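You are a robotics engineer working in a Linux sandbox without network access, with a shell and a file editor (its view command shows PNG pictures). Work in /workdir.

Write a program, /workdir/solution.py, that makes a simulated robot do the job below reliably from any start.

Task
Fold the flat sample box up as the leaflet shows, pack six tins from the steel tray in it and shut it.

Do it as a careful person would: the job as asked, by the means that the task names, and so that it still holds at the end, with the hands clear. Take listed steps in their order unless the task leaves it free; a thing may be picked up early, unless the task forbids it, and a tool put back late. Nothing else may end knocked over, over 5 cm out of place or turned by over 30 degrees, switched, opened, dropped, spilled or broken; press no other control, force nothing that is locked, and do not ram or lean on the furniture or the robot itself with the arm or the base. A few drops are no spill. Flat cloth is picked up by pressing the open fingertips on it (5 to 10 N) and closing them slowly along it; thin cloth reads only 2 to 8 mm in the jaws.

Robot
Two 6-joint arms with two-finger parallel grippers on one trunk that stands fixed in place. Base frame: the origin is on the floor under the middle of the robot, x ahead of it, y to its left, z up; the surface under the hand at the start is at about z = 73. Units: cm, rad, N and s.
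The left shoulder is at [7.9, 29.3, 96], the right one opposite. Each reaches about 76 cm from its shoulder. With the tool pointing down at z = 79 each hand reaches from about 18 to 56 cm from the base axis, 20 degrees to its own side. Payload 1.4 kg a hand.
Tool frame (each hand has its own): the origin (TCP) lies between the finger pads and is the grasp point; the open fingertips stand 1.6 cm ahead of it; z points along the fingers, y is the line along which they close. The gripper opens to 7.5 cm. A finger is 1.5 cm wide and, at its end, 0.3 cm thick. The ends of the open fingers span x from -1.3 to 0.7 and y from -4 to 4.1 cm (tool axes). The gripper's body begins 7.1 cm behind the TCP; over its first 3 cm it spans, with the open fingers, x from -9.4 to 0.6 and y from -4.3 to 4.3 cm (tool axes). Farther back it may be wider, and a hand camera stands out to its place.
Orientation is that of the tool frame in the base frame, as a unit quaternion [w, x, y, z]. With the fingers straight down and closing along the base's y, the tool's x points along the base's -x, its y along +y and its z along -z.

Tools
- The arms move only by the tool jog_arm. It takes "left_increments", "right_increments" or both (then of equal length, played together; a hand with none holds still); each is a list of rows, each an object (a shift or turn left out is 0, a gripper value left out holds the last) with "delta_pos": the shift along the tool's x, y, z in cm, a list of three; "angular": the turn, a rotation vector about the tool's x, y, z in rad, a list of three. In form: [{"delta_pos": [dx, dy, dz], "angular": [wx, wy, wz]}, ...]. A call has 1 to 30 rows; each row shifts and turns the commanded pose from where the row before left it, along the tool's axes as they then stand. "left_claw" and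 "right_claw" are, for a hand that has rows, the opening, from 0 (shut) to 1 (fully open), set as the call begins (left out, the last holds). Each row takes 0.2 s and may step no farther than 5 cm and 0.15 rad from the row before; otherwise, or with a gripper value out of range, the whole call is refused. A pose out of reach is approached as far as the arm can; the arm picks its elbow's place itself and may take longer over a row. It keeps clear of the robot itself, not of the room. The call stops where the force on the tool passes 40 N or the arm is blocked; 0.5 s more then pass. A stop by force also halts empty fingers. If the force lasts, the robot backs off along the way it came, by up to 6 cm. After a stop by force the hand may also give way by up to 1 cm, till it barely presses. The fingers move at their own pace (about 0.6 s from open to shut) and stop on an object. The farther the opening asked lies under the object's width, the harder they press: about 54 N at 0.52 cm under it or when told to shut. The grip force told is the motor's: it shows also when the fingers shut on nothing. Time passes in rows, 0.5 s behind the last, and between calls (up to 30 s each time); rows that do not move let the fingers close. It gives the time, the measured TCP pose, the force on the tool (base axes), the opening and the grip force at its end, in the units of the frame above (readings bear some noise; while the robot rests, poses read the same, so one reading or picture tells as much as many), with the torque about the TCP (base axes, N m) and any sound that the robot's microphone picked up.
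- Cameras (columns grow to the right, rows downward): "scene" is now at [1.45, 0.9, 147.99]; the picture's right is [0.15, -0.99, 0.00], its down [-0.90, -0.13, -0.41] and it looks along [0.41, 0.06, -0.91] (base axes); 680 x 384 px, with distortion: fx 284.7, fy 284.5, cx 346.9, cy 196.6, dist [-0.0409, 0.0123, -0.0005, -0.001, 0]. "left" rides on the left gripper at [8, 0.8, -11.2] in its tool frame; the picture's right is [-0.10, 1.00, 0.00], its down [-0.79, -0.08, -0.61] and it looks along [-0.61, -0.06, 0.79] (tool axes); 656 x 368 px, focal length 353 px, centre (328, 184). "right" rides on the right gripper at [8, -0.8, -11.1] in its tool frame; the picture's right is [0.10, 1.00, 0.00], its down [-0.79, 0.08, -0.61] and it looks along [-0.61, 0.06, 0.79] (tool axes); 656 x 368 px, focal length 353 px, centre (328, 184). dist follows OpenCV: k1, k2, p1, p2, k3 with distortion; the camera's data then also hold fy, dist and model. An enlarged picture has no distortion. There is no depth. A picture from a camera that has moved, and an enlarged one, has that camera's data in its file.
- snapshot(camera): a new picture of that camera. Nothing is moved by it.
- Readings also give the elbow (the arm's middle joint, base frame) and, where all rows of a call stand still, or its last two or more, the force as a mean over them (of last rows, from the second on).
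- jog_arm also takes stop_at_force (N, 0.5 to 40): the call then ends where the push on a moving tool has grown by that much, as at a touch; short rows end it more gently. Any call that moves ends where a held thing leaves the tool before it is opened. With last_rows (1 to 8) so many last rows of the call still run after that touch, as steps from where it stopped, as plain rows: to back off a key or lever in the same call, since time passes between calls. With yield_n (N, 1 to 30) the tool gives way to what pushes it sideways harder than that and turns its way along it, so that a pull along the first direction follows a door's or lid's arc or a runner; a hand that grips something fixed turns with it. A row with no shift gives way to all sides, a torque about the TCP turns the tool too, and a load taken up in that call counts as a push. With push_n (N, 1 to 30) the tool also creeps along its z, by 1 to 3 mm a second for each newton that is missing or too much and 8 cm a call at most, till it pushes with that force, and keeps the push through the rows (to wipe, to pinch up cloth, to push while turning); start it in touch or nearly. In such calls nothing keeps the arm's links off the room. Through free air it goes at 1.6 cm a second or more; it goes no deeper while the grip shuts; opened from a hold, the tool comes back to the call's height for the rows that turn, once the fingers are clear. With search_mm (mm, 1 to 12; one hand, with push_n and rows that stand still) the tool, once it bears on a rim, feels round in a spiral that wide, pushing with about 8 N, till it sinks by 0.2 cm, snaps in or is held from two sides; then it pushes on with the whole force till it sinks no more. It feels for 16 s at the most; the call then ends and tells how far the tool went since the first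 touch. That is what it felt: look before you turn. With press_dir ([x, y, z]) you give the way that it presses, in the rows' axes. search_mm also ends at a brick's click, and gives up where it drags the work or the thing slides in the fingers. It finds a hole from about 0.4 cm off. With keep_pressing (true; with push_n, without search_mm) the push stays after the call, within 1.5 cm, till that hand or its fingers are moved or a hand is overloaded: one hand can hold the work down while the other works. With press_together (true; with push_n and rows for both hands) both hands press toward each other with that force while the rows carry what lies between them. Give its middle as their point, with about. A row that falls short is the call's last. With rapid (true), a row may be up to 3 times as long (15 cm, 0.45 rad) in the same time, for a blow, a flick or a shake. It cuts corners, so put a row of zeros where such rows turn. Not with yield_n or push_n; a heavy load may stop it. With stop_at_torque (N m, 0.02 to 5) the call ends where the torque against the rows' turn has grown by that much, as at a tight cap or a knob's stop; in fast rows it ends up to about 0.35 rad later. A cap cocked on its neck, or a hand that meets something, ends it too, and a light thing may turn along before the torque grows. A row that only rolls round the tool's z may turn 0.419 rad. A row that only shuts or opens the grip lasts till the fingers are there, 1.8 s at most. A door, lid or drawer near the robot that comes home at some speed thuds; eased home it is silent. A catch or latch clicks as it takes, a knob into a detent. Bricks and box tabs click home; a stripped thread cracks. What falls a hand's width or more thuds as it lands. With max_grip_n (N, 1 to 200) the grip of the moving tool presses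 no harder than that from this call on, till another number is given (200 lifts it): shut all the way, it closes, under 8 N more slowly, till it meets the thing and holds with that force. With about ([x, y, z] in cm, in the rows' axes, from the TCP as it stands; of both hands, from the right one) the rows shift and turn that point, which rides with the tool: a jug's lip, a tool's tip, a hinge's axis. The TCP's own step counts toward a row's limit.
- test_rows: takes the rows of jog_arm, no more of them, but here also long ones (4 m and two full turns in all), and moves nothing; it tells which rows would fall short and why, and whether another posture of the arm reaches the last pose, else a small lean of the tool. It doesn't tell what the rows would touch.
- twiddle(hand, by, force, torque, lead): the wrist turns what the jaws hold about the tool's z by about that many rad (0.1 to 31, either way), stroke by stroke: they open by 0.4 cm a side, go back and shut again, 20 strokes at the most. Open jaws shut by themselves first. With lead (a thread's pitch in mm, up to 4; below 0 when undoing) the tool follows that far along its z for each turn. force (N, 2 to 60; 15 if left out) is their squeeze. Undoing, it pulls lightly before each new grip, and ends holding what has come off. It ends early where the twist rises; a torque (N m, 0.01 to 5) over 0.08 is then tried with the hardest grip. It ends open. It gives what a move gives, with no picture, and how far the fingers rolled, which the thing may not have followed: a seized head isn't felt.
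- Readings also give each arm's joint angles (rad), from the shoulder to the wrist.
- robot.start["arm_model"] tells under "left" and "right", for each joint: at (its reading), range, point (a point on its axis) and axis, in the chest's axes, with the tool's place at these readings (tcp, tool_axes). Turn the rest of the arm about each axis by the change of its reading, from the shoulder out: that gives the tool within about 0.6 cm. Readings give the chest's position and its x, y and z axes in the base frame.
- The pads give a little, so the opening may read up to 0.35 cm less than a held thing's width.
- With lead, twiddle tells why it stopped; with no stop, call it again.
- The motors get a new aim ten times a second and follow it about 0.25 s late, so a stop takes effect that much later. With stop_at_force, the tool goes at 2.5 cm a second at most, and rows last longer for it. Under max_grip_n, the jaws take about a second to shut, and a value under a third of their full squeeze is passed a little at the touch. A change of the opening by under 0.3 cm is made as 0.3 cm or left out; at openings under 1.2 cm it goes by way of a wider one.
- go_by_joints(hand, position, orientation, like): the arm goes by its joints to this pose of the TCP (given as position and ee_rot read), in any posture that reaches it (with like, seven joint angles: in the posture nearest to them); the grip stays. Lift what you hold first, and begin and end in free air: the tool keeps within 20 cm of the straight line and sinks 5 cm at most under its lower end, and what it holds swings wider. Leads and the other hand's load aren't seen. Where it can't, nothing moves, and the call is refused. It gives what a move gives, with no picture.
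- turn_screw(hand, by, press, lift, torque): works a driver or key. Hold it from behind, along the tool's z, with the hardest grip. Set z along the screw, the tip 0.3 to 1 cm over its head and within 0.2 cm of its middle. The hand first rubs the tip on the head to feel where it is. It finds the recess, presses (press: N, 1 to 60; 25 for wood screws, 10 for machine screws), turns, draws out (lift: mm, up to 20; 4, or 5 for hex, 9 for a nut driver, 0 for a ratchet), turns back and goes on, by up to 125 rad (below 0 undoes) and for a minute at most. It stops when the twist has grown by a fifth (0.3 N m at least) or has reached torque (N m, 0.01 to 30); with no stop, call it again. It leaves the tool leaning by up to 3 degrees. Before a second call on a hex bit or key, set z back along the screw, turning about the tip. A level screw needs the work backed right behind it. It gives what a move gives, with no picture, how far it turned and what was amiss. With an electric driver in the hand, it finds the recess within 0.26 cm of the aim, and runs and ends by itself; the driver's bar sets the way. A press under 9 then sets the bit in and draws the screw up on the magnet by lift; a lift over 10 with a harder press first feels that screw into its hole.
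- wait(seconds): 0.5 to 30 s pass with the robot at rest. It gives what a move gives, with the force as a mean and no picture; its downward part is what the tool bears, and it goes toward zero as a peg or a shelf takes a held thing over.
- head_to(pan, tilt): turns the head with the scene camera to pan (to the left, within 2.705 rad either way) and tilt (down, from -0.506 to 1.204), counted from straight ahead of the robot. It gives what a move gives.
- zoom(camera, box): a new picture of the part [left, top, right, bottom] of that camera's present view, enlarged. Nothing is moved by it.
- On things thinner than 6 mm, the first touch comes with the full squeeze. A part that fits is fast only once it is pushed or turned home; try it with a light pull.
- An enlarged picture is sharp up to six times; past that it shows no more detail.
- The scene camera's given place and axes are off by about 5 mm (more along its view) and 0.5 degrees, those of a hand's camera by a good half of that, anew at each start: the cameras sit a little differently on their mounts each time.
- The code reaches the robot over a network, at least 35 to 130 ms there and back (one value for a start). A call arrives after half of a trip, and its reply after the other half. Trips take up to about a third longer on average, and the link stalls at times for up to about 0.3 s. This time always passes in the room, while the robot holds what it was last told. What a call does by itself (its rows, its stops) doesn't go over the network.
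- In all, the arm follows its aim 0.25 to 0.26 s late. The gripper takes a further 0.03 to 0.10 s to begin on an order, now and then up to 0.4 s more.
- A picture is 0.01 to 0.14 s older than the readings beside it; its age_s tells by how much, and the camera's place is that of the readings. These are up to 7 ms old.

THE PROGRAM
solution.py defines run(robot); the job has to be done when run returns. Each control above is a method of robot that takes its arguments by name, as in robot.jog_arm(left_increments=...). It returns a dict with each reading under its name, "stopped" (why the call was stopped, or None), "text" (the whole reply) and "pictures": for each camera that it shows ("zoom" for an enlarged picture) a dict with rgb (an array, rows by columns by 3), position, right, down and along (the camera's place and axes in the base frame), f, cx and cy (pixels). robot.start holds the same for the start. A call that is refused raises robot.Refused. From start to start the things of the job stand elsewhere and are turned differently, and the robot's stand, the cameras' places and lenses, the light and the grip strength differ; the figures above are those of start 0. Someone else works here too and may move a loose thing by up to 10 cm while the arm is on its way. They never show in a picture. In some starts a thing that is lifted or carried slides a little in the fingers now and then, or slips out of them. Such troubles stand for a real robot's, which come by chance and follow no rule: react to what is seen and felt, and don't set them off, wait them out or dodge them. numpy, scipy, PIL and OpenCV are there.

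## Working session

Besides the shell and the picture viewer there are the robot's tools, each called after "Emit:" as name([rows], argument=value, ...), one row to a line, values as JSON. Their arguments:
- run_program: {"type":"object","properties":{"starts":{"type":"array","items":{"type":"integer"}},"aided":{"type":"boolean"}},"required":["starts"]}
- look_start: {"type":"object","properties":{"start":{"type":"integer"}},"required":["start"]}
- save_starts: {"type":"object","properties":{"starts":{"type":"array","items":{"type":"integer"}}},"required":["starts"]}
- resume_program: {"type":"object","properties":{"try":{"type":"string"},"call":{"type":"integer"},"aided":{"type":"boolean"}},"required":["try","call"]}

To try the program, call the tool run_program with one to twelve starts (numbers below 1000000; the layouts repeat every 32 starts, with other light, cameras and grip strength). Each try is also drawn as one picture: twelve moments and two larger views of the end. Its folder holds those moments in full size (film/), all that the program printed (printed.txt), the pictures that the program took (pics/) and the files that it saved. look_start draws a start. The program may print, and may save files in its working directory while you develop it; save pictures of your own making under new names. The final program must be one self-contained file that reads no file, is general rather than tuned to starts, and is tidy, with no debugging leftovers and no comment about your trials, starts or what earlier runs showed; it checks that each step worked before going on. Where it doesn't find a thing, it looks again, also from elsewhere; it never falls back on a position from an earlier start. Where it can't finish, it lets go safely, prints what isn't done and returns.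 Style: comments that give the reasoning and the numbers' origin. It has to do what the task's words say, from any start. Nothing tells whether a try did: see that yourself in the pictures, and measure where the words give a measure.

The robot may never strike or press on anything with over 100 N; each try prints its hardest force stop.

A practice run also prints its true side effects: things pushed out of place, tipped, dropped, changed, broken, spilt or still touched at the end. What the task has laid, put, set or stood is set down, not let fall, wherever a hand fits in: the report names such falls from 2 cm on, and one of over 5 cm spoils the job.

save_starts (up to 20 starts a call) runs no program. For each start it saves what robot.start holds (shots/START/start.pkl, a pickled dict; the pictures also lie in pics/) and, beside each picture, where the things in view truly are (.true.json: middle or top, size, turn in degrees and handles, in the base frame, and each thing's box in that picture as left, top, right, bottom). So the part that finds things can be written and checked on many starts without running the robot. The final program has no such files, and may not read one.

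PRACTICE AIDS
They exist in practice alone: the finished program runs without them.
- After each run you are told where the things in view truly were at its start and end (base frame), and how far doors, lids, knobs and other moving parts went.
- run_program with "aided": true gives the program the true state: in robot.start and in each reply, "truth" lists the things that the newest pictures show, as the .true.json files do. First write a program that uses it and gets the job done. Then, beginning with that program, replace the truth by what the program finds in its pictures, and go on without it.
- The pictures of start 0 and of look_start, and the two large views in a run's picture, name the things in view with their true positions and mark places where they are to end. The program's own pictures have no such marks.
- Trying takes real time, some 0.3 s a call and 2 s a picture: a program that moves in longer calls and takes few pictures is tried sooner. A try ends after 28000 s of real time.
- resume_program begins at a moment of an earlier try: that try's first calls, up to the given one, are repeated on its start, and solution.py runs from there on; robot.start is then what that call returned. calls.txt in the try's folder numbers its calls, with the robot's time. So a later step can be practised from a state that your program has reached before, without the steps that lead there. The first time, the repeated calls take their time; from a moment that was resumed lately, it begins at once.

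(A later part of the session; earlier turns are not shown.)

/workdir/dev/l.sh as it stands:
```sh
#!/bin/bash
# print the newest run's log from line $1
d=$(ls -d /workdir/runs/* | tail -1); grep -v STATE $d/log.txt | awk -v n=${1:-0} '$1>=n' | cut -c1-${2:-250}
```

```bash
cd /workdir; cat dev/src/f_rig.py dev/src/h_skills.py
```

```text
# ---------------------------------------------------------------- moving and looking
class Trouble(Exception):
    """A step did not go as it should."""


def shifted(pose, by):
    return frame(pose[:3, :3], pose[:3, 3] + by)


def between(a, b, share):
    turn = rot(share * rotvec(a[:3, :3].T @ b[:3, :3]))
    return frame(a[:3, :3] @ turn, a[:3, 3] + share * (b[:3, 3] - a[:3, 3]))


def gap_between(a, b):
    """Distance and angle between two poses."""
    return np.linalg.norm(b[:3, 3] - a[:3, 3]), np.linalg.norm(rotvec(a[:3, :3].T @ b[:3, :3]))


def read_pose(reply, hand):
    return frame(Rotation.from_quat(np.roll(reply[hand + "_ee_rot"], -1)).as_matrix(), reply[hand + "_position"])


STIFFNESS = np.array([300.0, 380.0, 290.0, 13.0, 11.0, 12.0])  # N m per rad
GIVE = 0.01  # cm per N that pads and gears give, unseen by the readings
OTHER = {"left": "right", "right": "left"}
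# Where the hands wait: high, and out of the head camera's way.
PARKED = {"left": frame(axes(-Z, [-1, -0.3, 0]), [30, 38, 99]), "right": frame(axes(-Z, -X), [32, -46, 99])}


class Rig:
    """The robot's calls in terms of true poses, and the world model kept up with them."""

    def __init__(self, robot):
        self.robot, self.world = robot, World()
        self.last = robot.start
        self.world.note_readings(self.last)
        self.aim = {hand: read_pose(self.last, hand) for hand in HANDS}  # as commanded
        self.room = Room(0, {})
        self.busy = set()  # hands that hold something

    def call(self, name, **arguments):
        reply = getattr(self.robot, name)(**arguments)
        if "left_position" in reply:
            self.last = reply
            self.world.note_readings(reply)
        return reply

    def command(self, hand, pose, push=None, at=None):
        """What to command for the tool to be at this pose while it pushes with a force at a point."""
        if push is None:
            return self.world.reading_for(hand, pose)
        reading = self.world.reading_for(hand, shifted(pose, GIVE * push))
        q = arm_angles(hand, reading)[0]
        unloaded, points, joint_axes = arm_chain(hand, q)
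        at = apply(pose, TIP * Z) if at is None else at
        torque = np.sum(joint_axes * np.cross(at - points, push), 1) / 100
        return arm_chain(hand, q + torque / STIFFNESS)[0] @ inverse(unloaded) @ reading

    def play(self, paths, speed, **options):
        """Run through commanded poses, both hands in step, at about speed cm/s."""
        paths = {hand: [self.aim[hand], *path] for hand, path in paths.items()}
        legs = max(map(len, paths.values())) - 1
        rows = {hand: [path[0]] for hand, path in paths.items()}
        for leg in range(legs):
            ends = {hand: (path[min(leg, len(path) - 1)], path[min(leg + 1, len(path) - 1)]) for hand, path in paths.items()}
            shift, turn = np.max([gap_between(*pair) for pair in ends.values()], 0)
            count = int(max(1, np.ceil(max(shift, 8 * turn) / (0.2 * speed)), np.ceil(max(shift / 4.5, turn / 0.14))))
            for hand, pair in ends.items():
                rows[hand] += [between(*pair, (k + 1) / count) for k in range(count)]
        total = max(map(len, rows.values())) - 1
        for first in range(0, total, 30):
            steps = {hand + "_increments": [{"delta_pos": d[:3, 3].tolist(), "angular": rotvec(d[:3, :3]).tolist()}
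                                            for d in (inverse(a) @ b for a, b in zip(poses[first:first + 30], poses[first + 1:]))]
                     for hand, poses in rows.items()}
            reply = self.call("jog_arm", **steps, **options)
            cut_short = reply["stopped"] or "out of reach" in reply["text"] or "short" in reply["text"]
            for hand in rows:
                self.aim[hand] = read_pose(reply, hand) if cut_short else rows[hand][min(first + 30, total)]
            if cut_short:
                raise Trouble(reply["stopped"] or "a pose was out of reach")
        return reply

    def move(self, hand, poses, speed=10, opening=None, grip=None, push=None):
        options = {} if opening is None else {hand + "_claw": float(np.clip(opening / OPEN, 0, 1))}
        if grip is not None:
            options["max_grip_n"] = grip
        return self.play({hand: [self.command(hand, pose, push) for pose in np.reshape(poses, (-1, 4, 4))]}, speed, **options)

    def set_jaws(self, hand, opening, grip=None, rows=3):
        options = {hand + "_claw": float(np.clip(opening / OPEN, 0, 1)), **({} if grip is None else {"max_grip_n": grip})}
        return self.play({hand: [self.aim[hand]] * rows}, 10, **options)

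    def bear_down(self, hand, pose, at, force):
        """Press on something level, by feel. Gives how much lower it lay than the pose says."""
        _, points, joint_axes = arm_chain(hand, arm_angles(hand, pose)[0])
        levers = np.cross(joint_axes, at - points)
        stiffness = np.linalg.inv(levers.T @ (levers / STIFFNESS[:, None]) / 100 + GIVE * np.eye(3))[2, 2]
        sink, wanted = -0.2, 6.0
        for _ in range(9):
            reply = self.play({hand: [self.command(hand, shifted(pose, -sink * Z), -wanted * Z, at)]}, 3)
            felt = reply[hand + "_wrist_force"][2] - 1
            if wanted == force and abs(felt - force) < 4:
                return sink
            sink += np.clip((wanted - felt) / stiffness, -0.4, 0.4)
            if felt > 3.5:
                wanted = min(force, wanted + 0.7 * force)
        raise Trouble("nothing to press on")

    def here(self, hand):
        """The true pose at which the tool is meant to rest."""
        return self.world.pose_for(hand, self.aim[hand])

    def balls(self, hand):
        return arm_balls(hand, self.world.tool(hand), self.world.true_joints(hand), self.world.opening[hand])

    def route(self, hand, goal, opening):
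        """A clear way through free air: straight in the joints, if need be from and to higher up."""
        start, other = self.here(hand), self.balls(OTHER[hand])
        stage = Stage(max(opening, self.world.opening[hand]), self.world.frames())

        def raised(pose, height):
            """Higher up, and drawn in toward the shoulder as far as the reach demands."""
            inward = unit((arm_base(hand) - pose[:3, 3]) * [1, 1, 0])
            options = (shifted(pose, height * (Z + share * inward)) for share in (0, 0.3, 0.7, -0.4))
            return next((p for p in options if arm_angles(hand, p)[1] > 0.06), pose)

        ways = [[]] + [[raised(start, a), raised(goal, b)] for a, b in ((0, 6), (6, 0), (6, 6), (12, 6), (6, 12), (12, 12), (20, 20))]
        ways += [[raised(start, a), PARKED[hand], raised(goal, a)] for a in (6, 14)]
        # An end that is a little tight must not rule out every way.
        ends = self.room.spare(hand, np.array([[start], [goal]]), [stage], other)
        for way in ways:
            q = arm_angles(hand, np.array([start, *way, goal]))[0]
            steps = [a + t * (b - a) for a, b in zip(q, q[1:]) for t in np.linspace(0, 1, 2 + int(np.abs(b - a).max() / 0.07))[1:]]
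            poses = np.array([arm_chain(hand, step)[0] for step in steps[:-1]] + [goal])
            if self.room.spare(hand, poses[:, None], [stage], other).min() >= min(0.3, ends.min() - 0.15):
                return poses
        return None

    def travel(self, hand, goal, opening=None):
        opening = self.world.opening[hand] if opening is None else opening
        poses = self.route(hand, goal, opening)
        if poses is None and gap_between(self.here(OTHER[hand]), PARKED[OTHER[hand]])[0] > 3 and OTHER[hand] not in self.busy:
            self.travel(OTHER[hand], PARKED[OTHER[hand]])
            poses = self.route(hand, goal, opening)
        if poses is None:
            raise Trouble(f"no clear way for the {hand} hand")
        self.move(hand, [*poses[:-1][1::2], poses[-1]], speed=22, opening=opening)

    def snap(self, camera):
        return self.world.view(camera, self.call("snapshot", camera=camera)["pictures"][camera])


# ---------------------------------------------------------------- ways of handling card
YIELD, SET = 14.0, 0.6  # a crease keeps this share of what it was bent beyond so many degrees


def rest_after(angle):
    return SET * max(angle - YIELD, 0)


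def jaw_turn(out, lean, flip, skew):
    """Tool axes with the jaws closing across a crease; a positive lean points the fingers outward."""
    z = np.sin(rad(lean)) * out - np.cos(rad(lean)) * Z
    y = flip * (np.cos(rad(lean)) * out + np.sin(rad(lean)) * Z)
    return np.column_stack([np.cross(y, z), y, z]) @ rot(Y * rad(skew))


def pinch_states(rest, length, top):
    """One fold of a panel in the jaws: the anchor's distance from the crease, and (lean, opening, angle)s.

    The inner fingertip is pressed on the parent panel, the outer pad takes the
    panel's edge. Under 28 degrees the edge sticks to the pad and leaning the hand
    lifts it. Above that it slides, so shutting lays the panel against the pad,
    and from there the outer fingertip can roll it down toward the anchor.
    """
    reach, height = length * np.cos(rad(rest)), length * np.sin(rad(rest))
    back = min(OPEN - reach - (0.4 if rest < 4 else 0.6), length + 0.9)
    first = -1.5 if rest < 4 else 2.0  # a flat edge needs the outer tip down on the table
    states = [(first, back + reach, rest)]
    if rest < 28:
        for lean in np.linspace(first, 30 if rest < 10 else 42, 5)[1:]:
            slope = np.arcsin(min((height + 0.1 + back * np.sin(rad(lean))) / length, 0.85))
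            states.append((lean, back * np.cos(rad(lean)) + length * np.cos(slope), lean + deg(slope)))
            if states[-1][2] > top:
                break
        return back, states
    lean = np.clip(top - 90, first, 32 if back > 4.3 else 40)
    lever, span = back * np.sin(rad(lean)), back * np.cos(rad(lean))
    states += [(lean, min(span + length / 2, back + reach), max(lean + 60, rest)), (lean, span + CARD / 2, lean + 90)]
    if back > 4.3:
        top = min(top, deg(np.arccos(max((0.1 - back) / length, -1))))
        for angle in np.linspace(lean + 90, top, 2 + int((top - lean - 90) / 22))[1:] if top > lean + 94 else ():
            across = back + lever * np.cos(rad(angle)) + CARD / 2 * np.sin(rad(angle))
            up = lever * np.sin(rad(angle)) - CARD / 2 * (1 + np.cos(rad(angle)))
            states.append((deg(np.arctan2(up, across)), np.hypot(up, across), angle))
    return back, states


class Pinch:
    """The plan of one such fold."""

    def __init__(self, world, name, back, states, hand, along, flip, skew):
        self.world, self.name, self.back, self.states = world, name, back, states
        self.hand, self.along, self.flip, self.skew = hand, along, flip, skew

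    def anchor(self, box):
        panel = NET[self.name]
        return apply(box, panel.pivot + self.along * np.abs(panel.axis) - self.back * panel.outward + CARD / 2 * Z)

    def pose(self, box, lean, opening, lift=0.0):
        turn = jaw_turn(box[:3, :3] @ NET[self.name].outward, lean, self.flip, self.skew)
        corner = 0.05 - 0.65 * np.sign(self.skew)
        return frame(turn, self.anchor(box) + lift * Z - turn @ [corner, -self.flip * opening / 2, TIP])


class Hands(Rig):
    def choose(self, hand, poses, stages, cost, other=None, batch=250):
        """The best candidate by its cost and its room to spare: (merit, index), or None."""
        q, room = arm_angles(hand, poses)
        cost = cost + 0.15 * np.abs(q[:, 0] - self.world.joints[hand]).max(1)
        order = [k for k in np.argsort(cost) if room[k].min() > 0.05]
        best = None
        for first in range(0, len(order), batch):
            some = np.array(order[first:first + batch])
            if best and best[0] > 1 - cost[some[0]] - 0.3:
                break
            spare = self.room.spare(hand, poses[some], stages, other)
            merit = np.where(spare > 0, np.minimum(spare, 1) - cost[some], -np.inf)
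            if np.isfinite(merit.max()):
                best = max(best or (-np.inf,), (merit.max(), some[merit.argmax()]))
        return best

    def folded(self, box, **changes):
        return panel_frames({**self.world.angles(), **changes}, box)

    def plan_pinch(self, box, name, length, top, places):
        pair = ("rim", "inner") if name == "rim" else (name,)
        angles = self.world.angles()
        rest = sum(angles[part] for part in pair)
        back, states = pinch_states(rest, length, top)
        touched = (NET[name].parent, *(other for other in NET if CARRIED[name][list(NET).index(other)]))
        keys = [(states[0][0], OPEN, rest, length + 1.5), (states[0][0], OPEN, rest, 0)] + [(*state, 0) for state in states[-3:]]
        stages = [Stage(opening, self.folded(box, **{part: angle / len(pair) for part in pair}), touched)
                  for _, opening, angle, _ in keys]
        best = None
        for hand in HANDS:
            plans = [Pinch(self.world, name, back, states, hand, along, flip, skew)
                     for along in places for flip in (1, -1) for skew in (0, 12, -12, 25, -25)]
            plans = [plan for plan in plans if plan.anchor(box)[0] > self.room.edge + 1.5]
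            if plans:
                poses = np.array([[plan.pose(box, lean, opening, lift) for lean, opening, _, lift in keys] for plan in plans])
                cost = np.array([abs(plan.skew) / (12 if rest < 4 else 30) + 0.03 * abs(plan.along - places[0]) for plan in plans])
                found = self.choose(hand, poses, stages, cost)
                if found and (best is None or found[0] > best[0]):
                    best = found[0], plans[found[1]]

    def pinch(self, plan, length):
        hand, (first, width, rest) = plan.hand, plan.states[0]
        claw = hand + "_claw"
        hover = length * np.sin(rad(rest)) + 1.5
        self.travel(hand, plan.pose(self.world.box(), first, OPEN, hover), OPEN)
        self.check(hand)
        box = self.world.box()

        def pressing(lean, opening, force):
            return self.command(hand, plan.pose(box, lean, opening, -sink), -force * Z, plan.anchor(box))

        # The anchor holds by friction, about half of its load; a flat edge needs the most squeeze.
        force, squeeze = (23, 16) if rest < 4 else (23, 10) if rest < 28 else (15, 14)
        self.move(hand, [plan.pose(box, first, OPEN, hover), plan.pose(box, first, OPEN, 0.6)], speed=7)
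        sink = self.bear_down(hand, plan.pose(box, first, OPEN), plan.anchor(box), force)
        if rest < 28:
            self.set_jaws(hand, width - 1.2, squeeze)
            self.play({hand: [pressing(lean, opening, force) for lean, opening, _ in plan.states[1:]]}, 8,
                      **{claw: (plan.states[-1][1] - 2.5) / OPEN})
        else:
            for k, (lean, opening, _) in enumerate(plan.states[1:]):
                self.play({hand: [pressing(lean, opening, force + 3 * (k > 1))] * (1 + (k > 0))}, 7,
                          **{claw: (opening - 0.25) / OPEN}, max_grip_n=squeeze + 6 * (k > 1))
        self.peek(hand)
        # The jaws open before the anchor lets go, or the springing panel would drag the card along.
        lean = plan.states[-1][0]
        self.play({hand: [pressing(min(lean, 20), OPEN, 9), pressing(4, OPEN, 5), pressing(4, OPEN, 0)]}, 10, **{claw: 1.0})
        self.move(hand, plan.pose(box, 4, OPEN, length + 1.5), speed=12)
        return plan.states[-1][2]

    def plan_hold(self, box, hand, panels, stages, other):
        """Where this hand can press the card on the table, clear of the other hand's work."""
        grid = np.mgrid[-7.5:8:3.75, -29:18:2.5].reshape(2, -1).T
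        points = np.vstack([grid[NET[name].outside(grid) < -1.2] for name in panels])
        points = apply(box, np.column_stack([points, np.full(len(points), CARD)]))
        points = points[points[:, 0] > self.room.edge + 2.5]
        turns = leanings((0, 15, 30, 42), 8, 8)
        tips = finger_edges(0)
        lowest = tips[(turns[:, 2] @ tips.T).argmin(1)]
        turns, lowest = turns[lowest[:, 2] > 1.5], lowest[lowest[:, 2] > 1.5]
        down = frames_of(turns, points[:, None] - np.einsum("cij,cj->ci", turns, lowest)).reshape(-1, 4, 4)
        cost = np.arccos(-down[:, 2, 2].clip(-1, 1)) + 0.02 * np.linalg.norm(down[:, :2, 3] - box[:2, 3], axis=1)
        poses = np.repeat(down[:, None], len(stages) + 1, 1)
        poses[:, 0, 2, 3] += 3
        found = self.choose(hand, poses, [Stage(0, stage.frames, panels) for stage in stages[:1] + stages], cost, other)
        return found and (found[0], inverse(box) @ down[found[1]])

    def hold(self, hand, place, force=22, brace=np.zeros(3)):
        """Press the card on the table with shut fingers, at a pose given in the box frame."""
        self.travel(hand, shifted(self.world.box() @ place, 3 * Z), 0)
        self.check(hand)
        pose = self.world.box() @ place
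        self.move(hand, shifted(pose, 0.5 * Z), speed=7)
        pose = shifted(pose, -Z * self.bear_down(hand, pose, apply(pose, TIP * Z), force))
        if brace.any():
            self.play({hand: [self.command(hand, pose, brace - force * Z)]}, 4)
        self.busy.add(hand)
        self.held = pose

    def unhold(self, hand):
        self.play({hand: [self.command(hand, self.held), self.command(hand, shifted(self.held, 3 * Z))]}, 8)
        self.busy.discard(hand)

    def plan_ear(self, box, hand, name, top):
        """Shut fingers sweep an ear round from its outer face."""
        rest = self.world.angles()[name]
        angles = np.linspace(rest - 12, top, 2 + int((top - rest) / 20))
        point = np.sign(NET[name].outline[0]) * (12.3, 11.6)
        turns = leanings((0, 15, 30, 42))
        stages = [Stage(0, self.folded(box, **{name: max(angle, rest)}), (name,)) for angle in angles]
        poses, depth = (np.stack(column, 1) for column in
                        zip(*(touching(turns, self.folded(box, **{name: angle})[name], name, point, -1) for angle in angles)))
        poses = np.concatenate([poses[:, :1], poses, poses[:, -1:]], 1)
        poses[:, [0, -1], 2, 3] += 4.5
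        stages = [Stage(0, stages[0].frames), *stages, stages[-1]]
        found = self.choose(hand, poses, stages, 0.5 * depth.mean(1) + 0.6 * np.arccos(-turns[:, 2, 2].clip(-1, 1)))
        return found and (found[0], inverse(box) @ poses[found[1]], stages)

    def sweep_ear(self, hand, name, path, stages):
        self.travel(hand, self.world.box() @ path[0], 0)
        self.check(hand)
        path = self.world.box() @ path
        self.move(hand, path[:2], speed=7)
        normals = [stage.frames[name][:3, 2] for stage in stages]
        self.play({hand: [self.command(hand, pose, 2.5 * normal) for pose, normal in zip(path[2:-1], normals[2:])]}, 7)
        lag = (apply(path[-2], TIP * Z) - apply(self.world.tool(hand), TIP * Z)) @ normals[-1]
        self.play({hand: [shifted(self.aim[hand], np.clip(lag, 0, 1.2) * normals[-1])]}, 3)
        self.peek(hand)
        self.move(hand, [path[-3], shifted(path[-4], 4.5 * Z)], speed=8)

    def arm_sweep(self, hand, poses, opening=0.0):
        return arm_balls(hand, poses, arm_angles(hand, poses)[0], opening)
```

```bash
cd /workdir; cat dev/lab.py dev/e10.py dev/e11.py dev/res.py dev/mont.py; ls runs; ls start0/pics
```

```text
import pickle
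np.set_printoptions(precision=2,suppress=True,linewidth=250)
SHORT={'right side':'near','left side':'far','right front ear':'near front ear','right back ear':'near back ear','left front ear':'far front ear','left back ear':'far back ear','front wall':'front','wall top':'rim','inner wall':'inner','back wall':'back','lid':'lid','lid flap':'flap','right lid wing':'near wing','left lid wing':'far wing'}
LOG=open('log.txt','w');REC=[];NC=[0]
def log(*a): print(NC[0],*a,file=LOG,flush=True)
def ff(v,n=1): return ','.join('%.*f'%(n,x) for x in np.ravel(v))
def truth_of(r):
    tr=r.get('truth',[]);ang={SHORT.get(t['name'][16:],t['name']):t['now'] for t in tr if 'now' in t}
    t=[t for t in tr if t['name']=='flat sample box']
    return ang,(frame(rot([0,0,rad(t[0]['yaw']+180)]),[*t[0]['centre'][:2],73]) if t else None)
_call=Rig.call;_play=Rig.play
def call(s,name,**kw):
    r=_call(s,name,**kw);NC[0]+=1
    if 'truth' in r and 'pictures' in r and r['pictures']:
        s.tang,B=truth_of(r)
        if B is not None: s.tbox=B
    ex=[l for l in r['text'].split('\n') if l and not l.startswith(('left_','right_','chest','head','t:')) and 'allow a turn' not in l and 'so far' not in l]
    if ex and name in('jog_arm','go_by_joints'): log('TEXT',ex)
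    return r
def play(s,paths,speed,**kw):
    try: return _play(s,paths,speed,**kw)
    finally:
        REC.append(({h:s.aim[h] for h in HANDS},{k:v for k,v in s.last.items() if k not in('pictures','truth','text')}))
        for h in paths: show(s,h)
def show(s,h):
    r=s.last;B=s.world.box();T=inverse(B)@s.world.tool(h);R=B[:3,:3]
    log(h[0],'tip',ff(apply(T,TIP*Z)),'z',ff(T[:3,2],2),'e',ff((read_pose(r,h)[:3,3]-s.aim[h][:3,3])@R),'F',ff(np.array(r[h+'_wrist_force'])@R,0),'M',ff(np.array(r[h+'_moment'])@R,2),'w',r[h+'_grip_width'],round(r[h+'_gripper_force']))
Rig.call=call;Rig.play=play
def yaw_of(B): return deg(np.arctan2(B[1,0],B[0,0]))
def tell(s,tag,good=None):
    w=s.world;a=w.angles();t=getattr(s,'tang',{})
    log('LOOK',tag,good,'' if good is None else '%d/%d'%(len(w.found),len(w.expected)),'box',ff(w.x[SLOT['box']]),'true',ff([*s.tbox[:2,3],yaw_of(s.tbox)]) if hasattr(s,'tbox') else '',{k:(round(float(a[k])),t.get(k)) for k in a if abs(a[k])>1.5 or abs(t.get(k,0))>1.5})
def cheat(s,spread=2):
    for k,v in s.tang.items():
        if k in CREASES and abs(v-s.world.angles()[k])>0.7: s.world.assume(k,v,spread)
def see(s,cam,tag='',shift=0,fit=True):
    v=s.snap(cam)
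    if hasattr(s,'tang'): cheat(s)
    if shift: s.world.put_box(s.tbox if hasattr(s,'tbox') and gap_between(s.tbox,s.world.box())[0]>1 else s.world.box(),shift+.3,3*shift+1)
    tell(s,tag,s.world.update([v]) if fit else None);return v
def save(s):
    pickle.dump(REC,open('rec.pkl','wb'));pickle.dump(SNAP,open('snap.pkl','wb'))
SNAP={}
def mark(s,tag=''):
    SNAP[NC[0]]=dict(x=s.world.x.copy(),cov=s.world.cov.copy(),aim=dict(s.aim),busy=set(s.busy),held=getattr(s,'held',None),edge=s.room.edge,tbox=s.tbox);log('MARK',tag)
def resume(robot):
    s=Hands(robot);d=RESUME;s.world.x=np.array(d['x']);s.world.cov=np.array(d['cov']);s.aim={h:np.array(T) for h,T in d['aim'].items()};s.busy=set(d['busy']);s.held=np.array(d['held']);s.room=Room(d['edge'],{});s.tbox=np.array(d['tbox']);NC[0]=d['n'];return s
Hands.check=lambda s,h:see(s,h,'check',0.3)
Hands.peek=lambda s,h:see(s,h,'peek',fit=False)
def begin(robot,edge):
    s=Hands(robot);s.room=Room(edge,{});s.play({h:[s.command(h,PARKED[h])] for h in HANDS},20);s.call('head_to',pan=-0.2,tilt=1.1)
    v=s.snap('scene');pose,score=find_blank(v,s.world.camera(v));s.world.put_box(pose,0.7,3)
    tell(s,'start %.2f'%score,s.world.update([v]));return s
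def calibrate(s,h):
    B=s.world.box();k=SIGN[h];n=0
    for p,z,x in (([0,-8*k,14],[0.1,0.3*(k-1),-1],-X),([0,-4*k,12],[0,0.3*k,-1],-Y),([2,-4*k,12],[0.4,0.3*(k-1),-1],Y),([0,12,12],[0.6,-0.6,-1],X),([-6,12,12],[0.2,-0.6,-1],-Y)):
        T=B@frame(axes(z,x),p)
        if arm_angles(h,T)[1]>0.05 and n<3: s.travel(h,T);see(s,h,'cal');n+=1
    log('offsets',ff(s.world.x[SLOT[h+'_offset']]))
def run(robot):
    S=[]
    try: main(robot,S)
    finally:
        if S: save(S[0])
def crease(s,name,L,goal,top,places):
    for i in range(7):
        rest=s.world.angles()[name]+(s.world.angles()['inner'] if name=='rim' else 0)
        if rest>=goal: break
        p=s.plan_pinch(s.world.box(),name,L,top,places)
        log('PLAN',name,p and (p.hand,p.along,p.flip,p.skew,round(p.back,1),ff(p.states,0)))
        s.pinch(p,L);see(s,p.hand,'free',0.5)
    mark(s,name)
def ears(s,names,top=160):
    for name in names:
        box=s.world.box();best=None
        for h in HANDS:
            e=s.plan_ear(box,h,name,top)
            if e:
                hp=s.plan_hold(box,OTHER[h],('inner','front','lid','back','floor'),[e[2][0],e[2][-1]],s.arm_sweep(h,box@e[1][::2]))
                if hp and (best is None or e[0]+hp[0]>best[0]): best=(e[0]+hp[0],h,e,hp[1])
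        _,h,e,place=best
        log('PLAN',name,h,ff(e[1][1][:3,2],2),ff(e[1][1][:3,0],2),'hold',ff(place[:3,3]),ff(place[:3,2],2))
        s.hold(OTHER[h],place,16)
        s.sweep_ear(h,name,e[1],e[2]);see(s,h,'free',0.3)
        s.unhold(OTHER[h]);mark(s,name)
def main(robot,S):
    s=begin(robot,22);S.append(s)
    calibrate(s,'left');s.travel('left',PARKED['left']);calibrate(s,'right')
    crease(s,'near',4.97,75,143,(0,3,-3))
    crease(s,'far',4.97,75,143,(0,3,-3))
    ears(s,['far back ear','near back ear','far front ear','near front ear'])
# python3 dev/res.py run call -> dev/resume.py
import pickle,sys,glob,numpy as np
d=pickle.load(open(glob.glob('/workdir/runs/%s*/snap.pkl'%sys.argv[1])[0],'rb'))[int(sys.argv[2])]
c=lambda v:v.tolist() if isinstance(v,np.ndarray) else {k:c(x) for k,x in v.items()} if isinstance(v,dict) else list(v) if isinstance(v,set) else v
d=c(d);d['n']=int(sys.argv[2])
open('/workdir/dev/resume.py','w').write('RESUME=%r\n'%d)
import sys
from PIL import Image, ImageDraw
# usage: mont.py out cols scale files...
out=sys.argv[1];cols=int(sys.argv[2]);sc=float(sys.argv[3]);fs=sys.argv[4:]
ims=[Image.open(f).convert('RGB') for f in fs]
w=int(max(i.width for i in ims)*sc);h=int(max(i.height for i in ims)*sc)
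W=Image.new('RGB',(w*cols,h*((len(ims)+cols-1)//cols)))
for k,(i,f) in enumerate(zip(ims,fs)):
    i=i.resize((int(i.width*sc),int(i.height*sc)),Image.LANCZOS)
    d=ImageDraw.Draw(i);t=f.split('/')[-1][:-4];d.rectangle([0,0,7*len(t),12],fill='black');d.text((2,0),t,fill='yellow')
    W.paste(i,(w*(k%cols),h*(k//cols)))
W.save(out)
003_start3
004_start3
005_start3
006_start16
007_start15
008_start15
009_start15
010_start15
011_start21
012_start3
013_start15
013_start22
013_start8
014_start3
015_start3
016_start3
017_start3
018_start3
019_start3
020_start3
021_start3
022_start10
023_start10
024_start10
025_start10
026_start10
027_start10
000_left.json
000_left.png
000_right.json
000_right.png
000_scene.json
000_scene.png
```

View /workdir/start0/pics/000_scene.png

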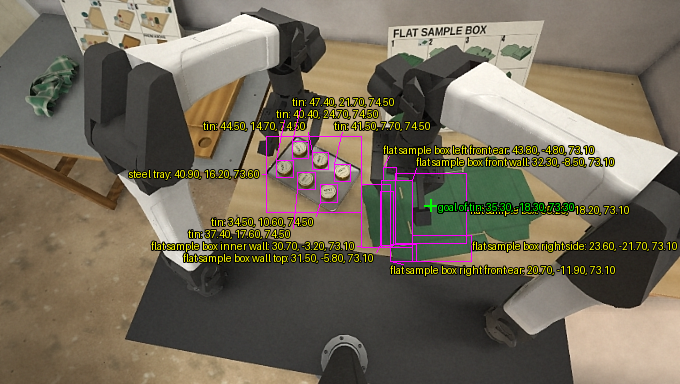

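```bash
cd /workdir; dev/l.sh 0 200 | sed -n '1,60p'
```

```text
1 l tip 29.7,37.9,24.2 z -0.01,0.00,-1.00 e -0.2,-0.1,-0.2 F -4,-1,-3 M 0.02,0.00,0.01 w 7.49 0
1 r tip 32.0,-45.9,24.4 z 0.00,-0.01,-1.00 e -0.0,0.1,0.0 F -4,3,-2 M -0.07,-0.06,-0.06 w 7.49 0
3 LOOK start 0.88 True 255/258 box 38.8,-22.6,-0.0,0.0,0.0,2.7 true 38.3,-23.4,3.0 {}
4 l tip 0.2,7.5,12.5 z 0.09,-0.51,-0.86 e 0.0,0.3,-0.1 F -3,3,0 M 0.08,-0.05,-0.04 w 7.49 0
5 LOOK cal True 119/124 box 38.4,-22.7,-0.0,0.0,0.0,2.9 true 38.3,-23.4,3.0 {}
6 l tip 2.9,3.4,10.6 z 0.32,-0.48,-0.81 e -0.0,0.1,-0.1 F 1,-5,1 M 0.02,0.09,-0.05 w 7.49 0
7 LOOK cal True 150/154 box 38.1,-22.6,-0.0,-0.0,-0.0,3.0 true 38.3,-23.4,3.0 {}
8 l tip 1.5,11.4,10.5 z 0.45,-0.45,-0.77 e 0.0,0.1,-0.3 F 2,-6,-1 M 0.07,0.02,0.05 w 7.49 0
9 LOOK cal True 131/133 box 38.1,-22.7,-0.0,0.0,-0.0,3.1 true 38.3,-23.4,3.0 {}
9 offsets -1.3,0.6,0.4,2.5,-0.0,-0.2
10 l tip -4.7,61.1,24.3 z 0.00,0.01,-1.00 e 0.1,0.1,-0.1 F 4,0,2 M 0.04,0.01,-0.05 w 7.49 0
11 r tip 0.1,-8.0,12.4 z 0.10,0.00,-1.00 e -0.0,-0.0,0.0 F 3,-1,0 M 0.03,0.08,0.06 w 7.49 0
12 LOOK cal True 104/112 box 38.0,-22.7,-0.0,0.0,-0.0,3.0 true 38.3,-23.4,3.0 {}
13 r tip 0.1,-3.6,10.5 z -0.00,0.29,-0.96 e 0.0,-0.1,0.0 F -4,0,-1 M -0.04,-0.05,-0.06 w 7.49 0
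14 LOOK cal True 102/102 box 37.9,-22.9,-0.0,0.0,-0.0,2.9 true 38.3,-23.4,3.0 {}
16 r tip 2.7,-3.7,10.5 z 0.37,0.01,-0.93 e -0.1,0.0,-0.0 F 6,-1,-2 M 0.00,0.03,0.02 w 7.49 0
17 LOOK cal True 123/125 box 37.9,-22.9,-0.0,0.0,-0.0,2.9 true 38.3,-23.4,3.0 {}
17 offsets 0.5,0.4,-0.4,2.0,0.4,0.7
17 PLAN near ('right', 0, -1, 0, np.float64(2.1), '-2,7,0,6,7,10,14,7,21,22,7,33,30,7,44')
18 r tip -11.3,-0.1,1.8 z 0.03,0.00,-1.00 e -0.0,-0.1,0.1 F 2,-2,-0 M 0.05,0.02,0.04 w 7.49 0
19 LOOK check True 53/63 box 38.2,-23.0,0.0,-0.0,0.0,3.2 true 38.3,-23.4,3.0 {}
20 r tip -11.3,-0.0,1.0 z 0.02,0.01,-1.00 e -0.0,-0.0,0.1 F -3,1,2 M -0.02,-0.01,-0.06 w 7.49 0
21 r tip -12.0,-0.4,0.4 z 0.00,-0.02,-1.00 e 0.1,0.1,0.3 F -4,-2,10 M -0.02,-0.35,-0.01 w 7.49 0
22 r tip -12.6,-0.5,0.1 z -0.02,-0.02,-1.00 e 1.6,1.1,0.6 F -2,-0,23 M 0.05,-0.89,-0.06 w 7.49 0
23 r tip -12.6,-0.5,0.2 z -0.02,-0.02,-1.00 e 1.7,1.2,0.6 F -2,-0,23 M 0.13,-0.91,-0.11 w 7.49 0
24 r tip -12.0,-0.5,0.2 z 0.00,-0.02,-1.00 e 2.2,1.2,0.6 F -1,-0,21 M 0.06,-0.77,-0.07 w 6.4 14
25 r tip -9.8,-0.6,1.2 z -0.47,-0.03,-0.88 e -2.8,0.9,1.6 F -7,3,11 M 0.07,-0.08,-0.00 w 4.13 0
26 LOOK peek None  box 38.2,-23.0,0.0,-0.0,0.0,3.2 true 38.3,-23.4,3.0 {}
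27 r tip -11.4,-0.1,1.0 z -0.08,-0.01,-1.00 e -0.1,-0.1,0.1 F -1,-2,0 M -0.01,0.04,0.01 w 7.49 0
28 r tip -11.3,-0.1,7.0 z -0.08,-0.00,-1.00 e -0.0,-0.1,-0.0 F 0,1,-2 M -0.03,-0.05,0.02 w 7.49 0
29 LOOK free True 98/100 box 37.9,-22.7,0.0,-0.0,-0.0,3.0 true 38.3,-23.4,3.0 {}
29 PLAN near ('right', 0, -1, 0, np.float64(2.1), '-2,7,0,6,7,10,14,7,21,22,7,33,30,7,44')
30 r tip -11.4,-0.1,1.9 z 0.02,-0.00,-1.00 e -0.1,-0.1,0.1 F -0,-2,2 M 0.03,0.04,0.05 w 7.49 0
31 LOOK check True 61/63 box 38.0,-22.7,0.0,-0.0,-0.0,3.1 true 38.3,-23.4,3.0 {}
32 r tip -11.4,-0.1,1.0 z 0.02,-0.00,-1.00 e -0.2,-0.0,0.2 F -0,-0,3 M 0.03,0.03,0.02 w 7.49 0
33 r tip -12.0,-0.4,0.3 z 0.00,-0.02,-1.00 e 0.1,0.1,0.2 F -1,-1,12 M -0.02,-0.36,-0.05 w 7.49 0
34 r tip -12.5,-0.5,0.2 z -0.02,-0.02,-1.00 e 1.6,1.2,0.6 F 0,-1,20 M 0.15,-0.80,-0.08 w 7.49 0
35 r tip -12.6,-0.5,0.1 z -0.01,-0.02,-1.00 e 1.7,1.2,0.6 F -1,-0,25 M 0.01,-0.93,-0.08 w 7.49 0
36 r tip -12.1,-0.5,0.1 z -0.00,-0.02,-1.00 e 2.1,1.3,0.5 F 0,0,21 M 0.06,-0.70,-0.01 w 6.3 14
37 r tip -10.0,-0.6,1.3 z -0.48,-0.03,-0.88 e -2.9,0.8,1.7 F -6,1,13 M 0.05,-0.11,0.02 w 4.29 0
38 LOOK peek None  box 38.0,-22.7,0.0,-0.0,-0.0,3.1 true 38.2,-23.4,3.0 {}
39 r tip -11.6,-0.2,0.9 z -0.09,-0.01,-1.00 e -0.4,-0.1,0.0 F -0,-1,-3 M -0.04,0.03,0.05 w 7.49 0
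40 r tip -11.2,-0.2,7.2 z -0.08,-0.00,-1.00 e 0.1,-0.2,0.1 F 3,1,-2 M -0.05,-0.04,-0.03 w 7.49 0
41 LOOK free True 99/101 box 37.9,-22.8,0.0,-0.0,0.0,2.9 true 38.2,-23.4,3.0 {}
41 PLAN near ('right', 0, -1, 0, np.float64(2.1), '-2,7,0,6,7,10,14,7,21,22,7,33,30,7,44')
42 r tip -11.2,-0.1,1.8 z 0.02,0.00,-1.00 e 0.1,-0.1,0.1 F 1,1,2 M 0.02,0.08,0.04 w 7.49 0
43 LOOK check True 62/62 box 38.0,-22.8,0.0,-0.0,-0.0,3.0 true 38.2,-23.4,3.0 {}
44 r tip -11.3,-0.1,1.0 z 0.02,0.00,-1.00 e -0.0,-0.1,0.2 F -0,0,3 M -0.01,0.06,0.00 w 7.49 0
45 r tip -11.8,-0.5,0.4 z 0.00,-0.02,-1.00 e 0.2,0.1,0.3 F 2,-0,6 M -0.00,-0.25,-0.05 w 7.49 0
46 r tip -12.4,-0.5,0.1 z -0.01,-0.02,-1.00 e 1.7,1.2,0.6 F -1,0,25 M 0.01,-0.90,-0.02 w 7.49 0
47 r tip -12.5,-0.6,0.1 z -0.02,-0.02,-1.00 e 1.8,1.2,0.6 F -1,0,24 M 0.02,-0.97,-0.10 w 7.49 0
48 r tip -12.0,-0.5,0.1 z -0.00,-0.02,-1.00 e 2.2,1.3,0.6 F 1,-0,23 M 0.08,-0.65,0.02 w 6.53 13
49 r tip -9.8,-0.6,1.2 z -0.47,-0.03,-0.88 e -2.7,0.9,1.7 F -4,2,18 M 0.01,-0.16,0.01 w 4.26 0
50 LOOK peek None  box 38.0,-22.8,0.0,-0.0,-0.0,3.0 true 38.2,-23.4,3.0 {}
51 r tip -11.6,-0.2,0.8 z -0.08,-0.01,-1.00 e -0.4,-0.2,-0.0 F 2,-1,-1 M 0.02,-0.03,0.02 w 7.46 0
52 r tip -11.4,-0.3,6.9 z -0.08,-0.01,-1.00 e -0.1,-0.3,-0.1 F 1,0,-3 M -0.02,0.02,-0.01 w 7.46 0
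53 LOOK free True 98/100 box 37.9,-22.7,0.0,0.0,0.0,2.9 true 38.2,-23.4,3.0 {}
53 PLAN near ('right', 0, -1, 0, np.float64(2.1), '-2,7,0,6,7,10,14,7,21,22,7,33,30,7,44')
54 r tip -11.4,-0.1,1.7 z 0.02,-0.00,-1.00 e -0.0,-0.1,0.0 F 1,-1,2 M -0.04,0.02,0.01 w 7.46 0
55 LOOK check True 60/62 box 38.0,-22.7,0.0,-0.0,-0.0,2.9 true 38.2,-23.4,3.0 {}
```

```bash
cd /workdir; dev/l.sh 112 200; ls runs/027_start10/pics | wc -l; ls pics runs/003_start3/pics; ls runs/00*/pics/*zoom* | head
```

```text
112 r tip 11.5,-0.0,0.9 z 0.07,-0.01,-1.00 e 0.2,0.0,0.2 F -5,0,2 M -0.01,-0.05,-0.01 w 7.49 0
113 r tip 11.4,-0.3,6.9 z 0.07,-0.00,-1.00 e 0.1,-0.2,-0.2 F 3,2,-3 M -0.02,0.01,-0.05 w 7.49 0
114 LOOK free True 85/88 box 37.3,-22.8,-0.0,0.0,-0.0,2.5 true 37.8,-23.5,3.0 {'far': (16, 16.1)}
114 PLAN far ('right', 0, 1, 0, np.float64(2.1), '2,7,16,12,7,35,22,6,49,32,6,64,42,6,78')
115 r tip 11.3,-0.2,3.3 z 0.03,-0.00,-1.00 e 0.0,-0.2,-0.1 F -7,-1,2 M -0.03,0.05,-0.02 w 7.49 0
116 LOOK check True 59/60 box 37.3,-22.8,0.0,-0.0,-0.0,2.4 true 37.8,-23.5,3.0 {'far': (16, 16.1)}
117 r tip 11.4,-0.1,1.1 z 0.03,-0.00,-1.00 e 0.1,-0.1,0.1 F -3,-1,3 M 0.00,0.02,0.02 w 7.49 0
118 r tip 11.3,-0.4,0.4 z 0.03,-0.02,-1.00 e 0.0,0.1,0.3 F -6,0,4 M -0.01,0.13,0.04 w 7.49 0
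119 r tip 11.3,-0.4,0.4 z 0.03,-0.02,-1.00 e 0.0,0.1,0.4 F -5,0,8 M -0.06,0.22,0.01 w 7.49 0
120 r tip 11.2,-0.5,0.2 z 0.03,-0.02,-1.00 e -0.1,1.2,1.4 F 2,-1,25 M 0.01,1.11,0.01 w 7.46 0
121 r tip 11.2,-0.5,0.2 z 0.03,-0.02,-1.00 e -0.2,1.3,1.3 F 2,1,24 M -0.01,1.06,0.01 w 7.46 0
122 r tip 10.9,-0.5,0.1 z 0.02,-0.02,-1.00 e -0.4,1.3,1.3 F -0,-1,22 M 0.07,0.90,0.04 w 6.72 8
123 r tip 9.1,-0.5,1.5 z 0.64,-0.03,-0.76 e 6.3,0.9,4.7 F 7,-0,14 M 0.06,-0.03,0.11 w 4.83 5
124 LOOK peek None  box 37.3,-22.8,0.0,-0.0,-0.0,2.4 true 36.6,-23.7,3.0 {'far': (61, 61.0)}
125 r tip 11.2,0.0,0.8 z 0.07,-0.00,-1.00 e 0.0,0.1,0.1 F -5,-0,2 M -0.07,0.00,0.02 w 7.49 0
126 r tip 11.2,-0.1,6.8 z 0.06,-0.00,-1.00 e -0.1,-0.1,-0.2 F 1,-1,-2 M -0.04,-0.07,-0.00 w 7.49 0
127 LOOK free True 51/53 box 35.5,-23.3,-0.0,0.0,0.0,3.1 true 36.0,-23.8,3.0 {'far': (28, 27.8)}
127 PLAN far ('right', 0, 1, 0, np.float64(2.5), '2,7,28,12,6,48,22,6,64,32,5,81,42,5,97')
128 r tip 10.8,0.1,4.4 z 0.03,-0.00,-1.00 e -0.0,0.2,0.1 F 2,-0,0 M 0.04,0.04,-0.05 w 7.49 0
129 LOOK check True 68/73 box 35.5,-23.2,-0.0,0.0,-0.0,3.1 true 36.0,-23.8,3.0 {'far': (27, 27.8)}
130 r tip 10.8,-0.1,1.2 z 0.03,-0.00,-1.00 e -0.1,0.0,0.2 F -3,-0,3 M -0.01,0.00,-0.04 w 7.49 0
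131 r tip 10.9,-0.3,0.5 z 0.03,-0.02,-1.00 e -0.1,0.1,0.3 F 2,-0,7 M -0.02,0.29,-0.00 w 7.49 0
132 r tip 10.8,-0.5,0.3 z 0.03,-0.02,-1.00 e -0.2,1.2,1.2 F 1,-0,21 M -0.02,0.91,0.03 w 7.49 0
133 r tip 10.7,-0.4,0.2 z 0.03,-0.02,-1.00 e -0.3,1.3,1.3 F 1,0,24 M 0.04,1.10,-0.01 w 7.49 0
134 r tip 10.5,-0.4,0.2 z 0.02,-0.02,-1.00 e -0.5,1.4,1.3 F -2,0,24 M 0.08,0.77,0.03 w 6.85 13
135 r tip 8.1,-0.3,1.0 z 0.64,-0.01,-0.77 e 6.2,1.0,4.5 F -0,0,21 M -0.01,0.06,0.07 w 4.32 0
136 LOOK peek None  box 35.5,-23.2,-0.0,0.0,-0.0,3.1 true 36.0,-23.8,3.0 {'far': (103, 103.1)}
137 TEXT ['stopped in row 3 (right hand): the force on the tool passed its limit at 46 N (the readings are from after the stop); the commanded pose is now the measured one']
137 r tip 10.6,-0.1,3.0 z 0.66,0.00,-0.75 e 0.0,0.0,0.0 F -3,-2,6 M -0.05,0.22,0.12 w 7.46 0
78
pics:

runs/003_start3/pics:
000_left.json
000_left.png
000_right.json
000_right.png
000_scene.json
000_scene.png
005_scene.json
005_scene.png
006_zoom.json
006_zoom.png
007_zoom.json
007_zoom.png
008_zoom.json
008_zoom.png
009_zoom.json
009_zoom.png
010_zoom.json
010_zoom.png
011_zoom.json
011_zoom.png
012_zoom.json
012_zoom.png
013_zoom.json
013_zoom.png
014_zoom.json
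014_zoom.png
015_zoom.json
015_zoom.png
016_zoom.json
016_zoom.png
runs/003_start3/pics/006_zoom.json
runs/003_start3/pics/006_zoom.png
runs/003_start3/pics/007_zoom.json
runs/003_start3/pics/007_zoom.png
runs/003_start3/pics/008_zoom.json
runs/003_start3/pics/008_zoom.png
runs/003_start3/pics/009_zoom.json
runs/003_start3/pics/009_zoom.png
runs/003_start3/pics/010_zoom.json
runs/003_start3/pics/010_zoom.png
```

View /workdir/runs/003_start3/pics/006_zoom.png

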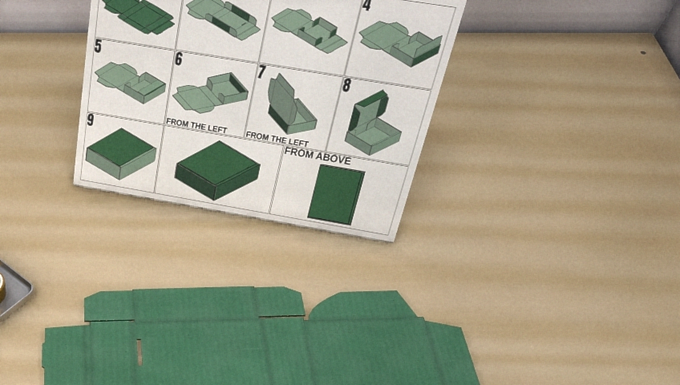

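```bash
cd /workdir; ls runs/027_start10 runs/027_start10/film; cat shots/10/*scene*.true.json 2>/dev/null | head -c 3500; ls shots/10 shots/10/pics 2>/dev/null
```

```text
runs/027_start10:
calls.txt
film
film.png
log.txt
pics
printed.txt
rec.pkl
snap.pkl
solution.py

runs/027_start10/film:
00_0s.png
01_23s.png
02_37s.png
03_59s.png
04_75s.png
05_87s.png
06_105s.png
07_117s.png
08_139s.png
09_167s.png
10_186s.png
11_213s.png
shots/10:
pics
start.pkl

shots/10/pics:
000_left.json
000_left.png
000_left.true.json
000_right.json
000_right.png
000_right.true.json
000_scene.json
000_scene.png
000_scene.true.json
```

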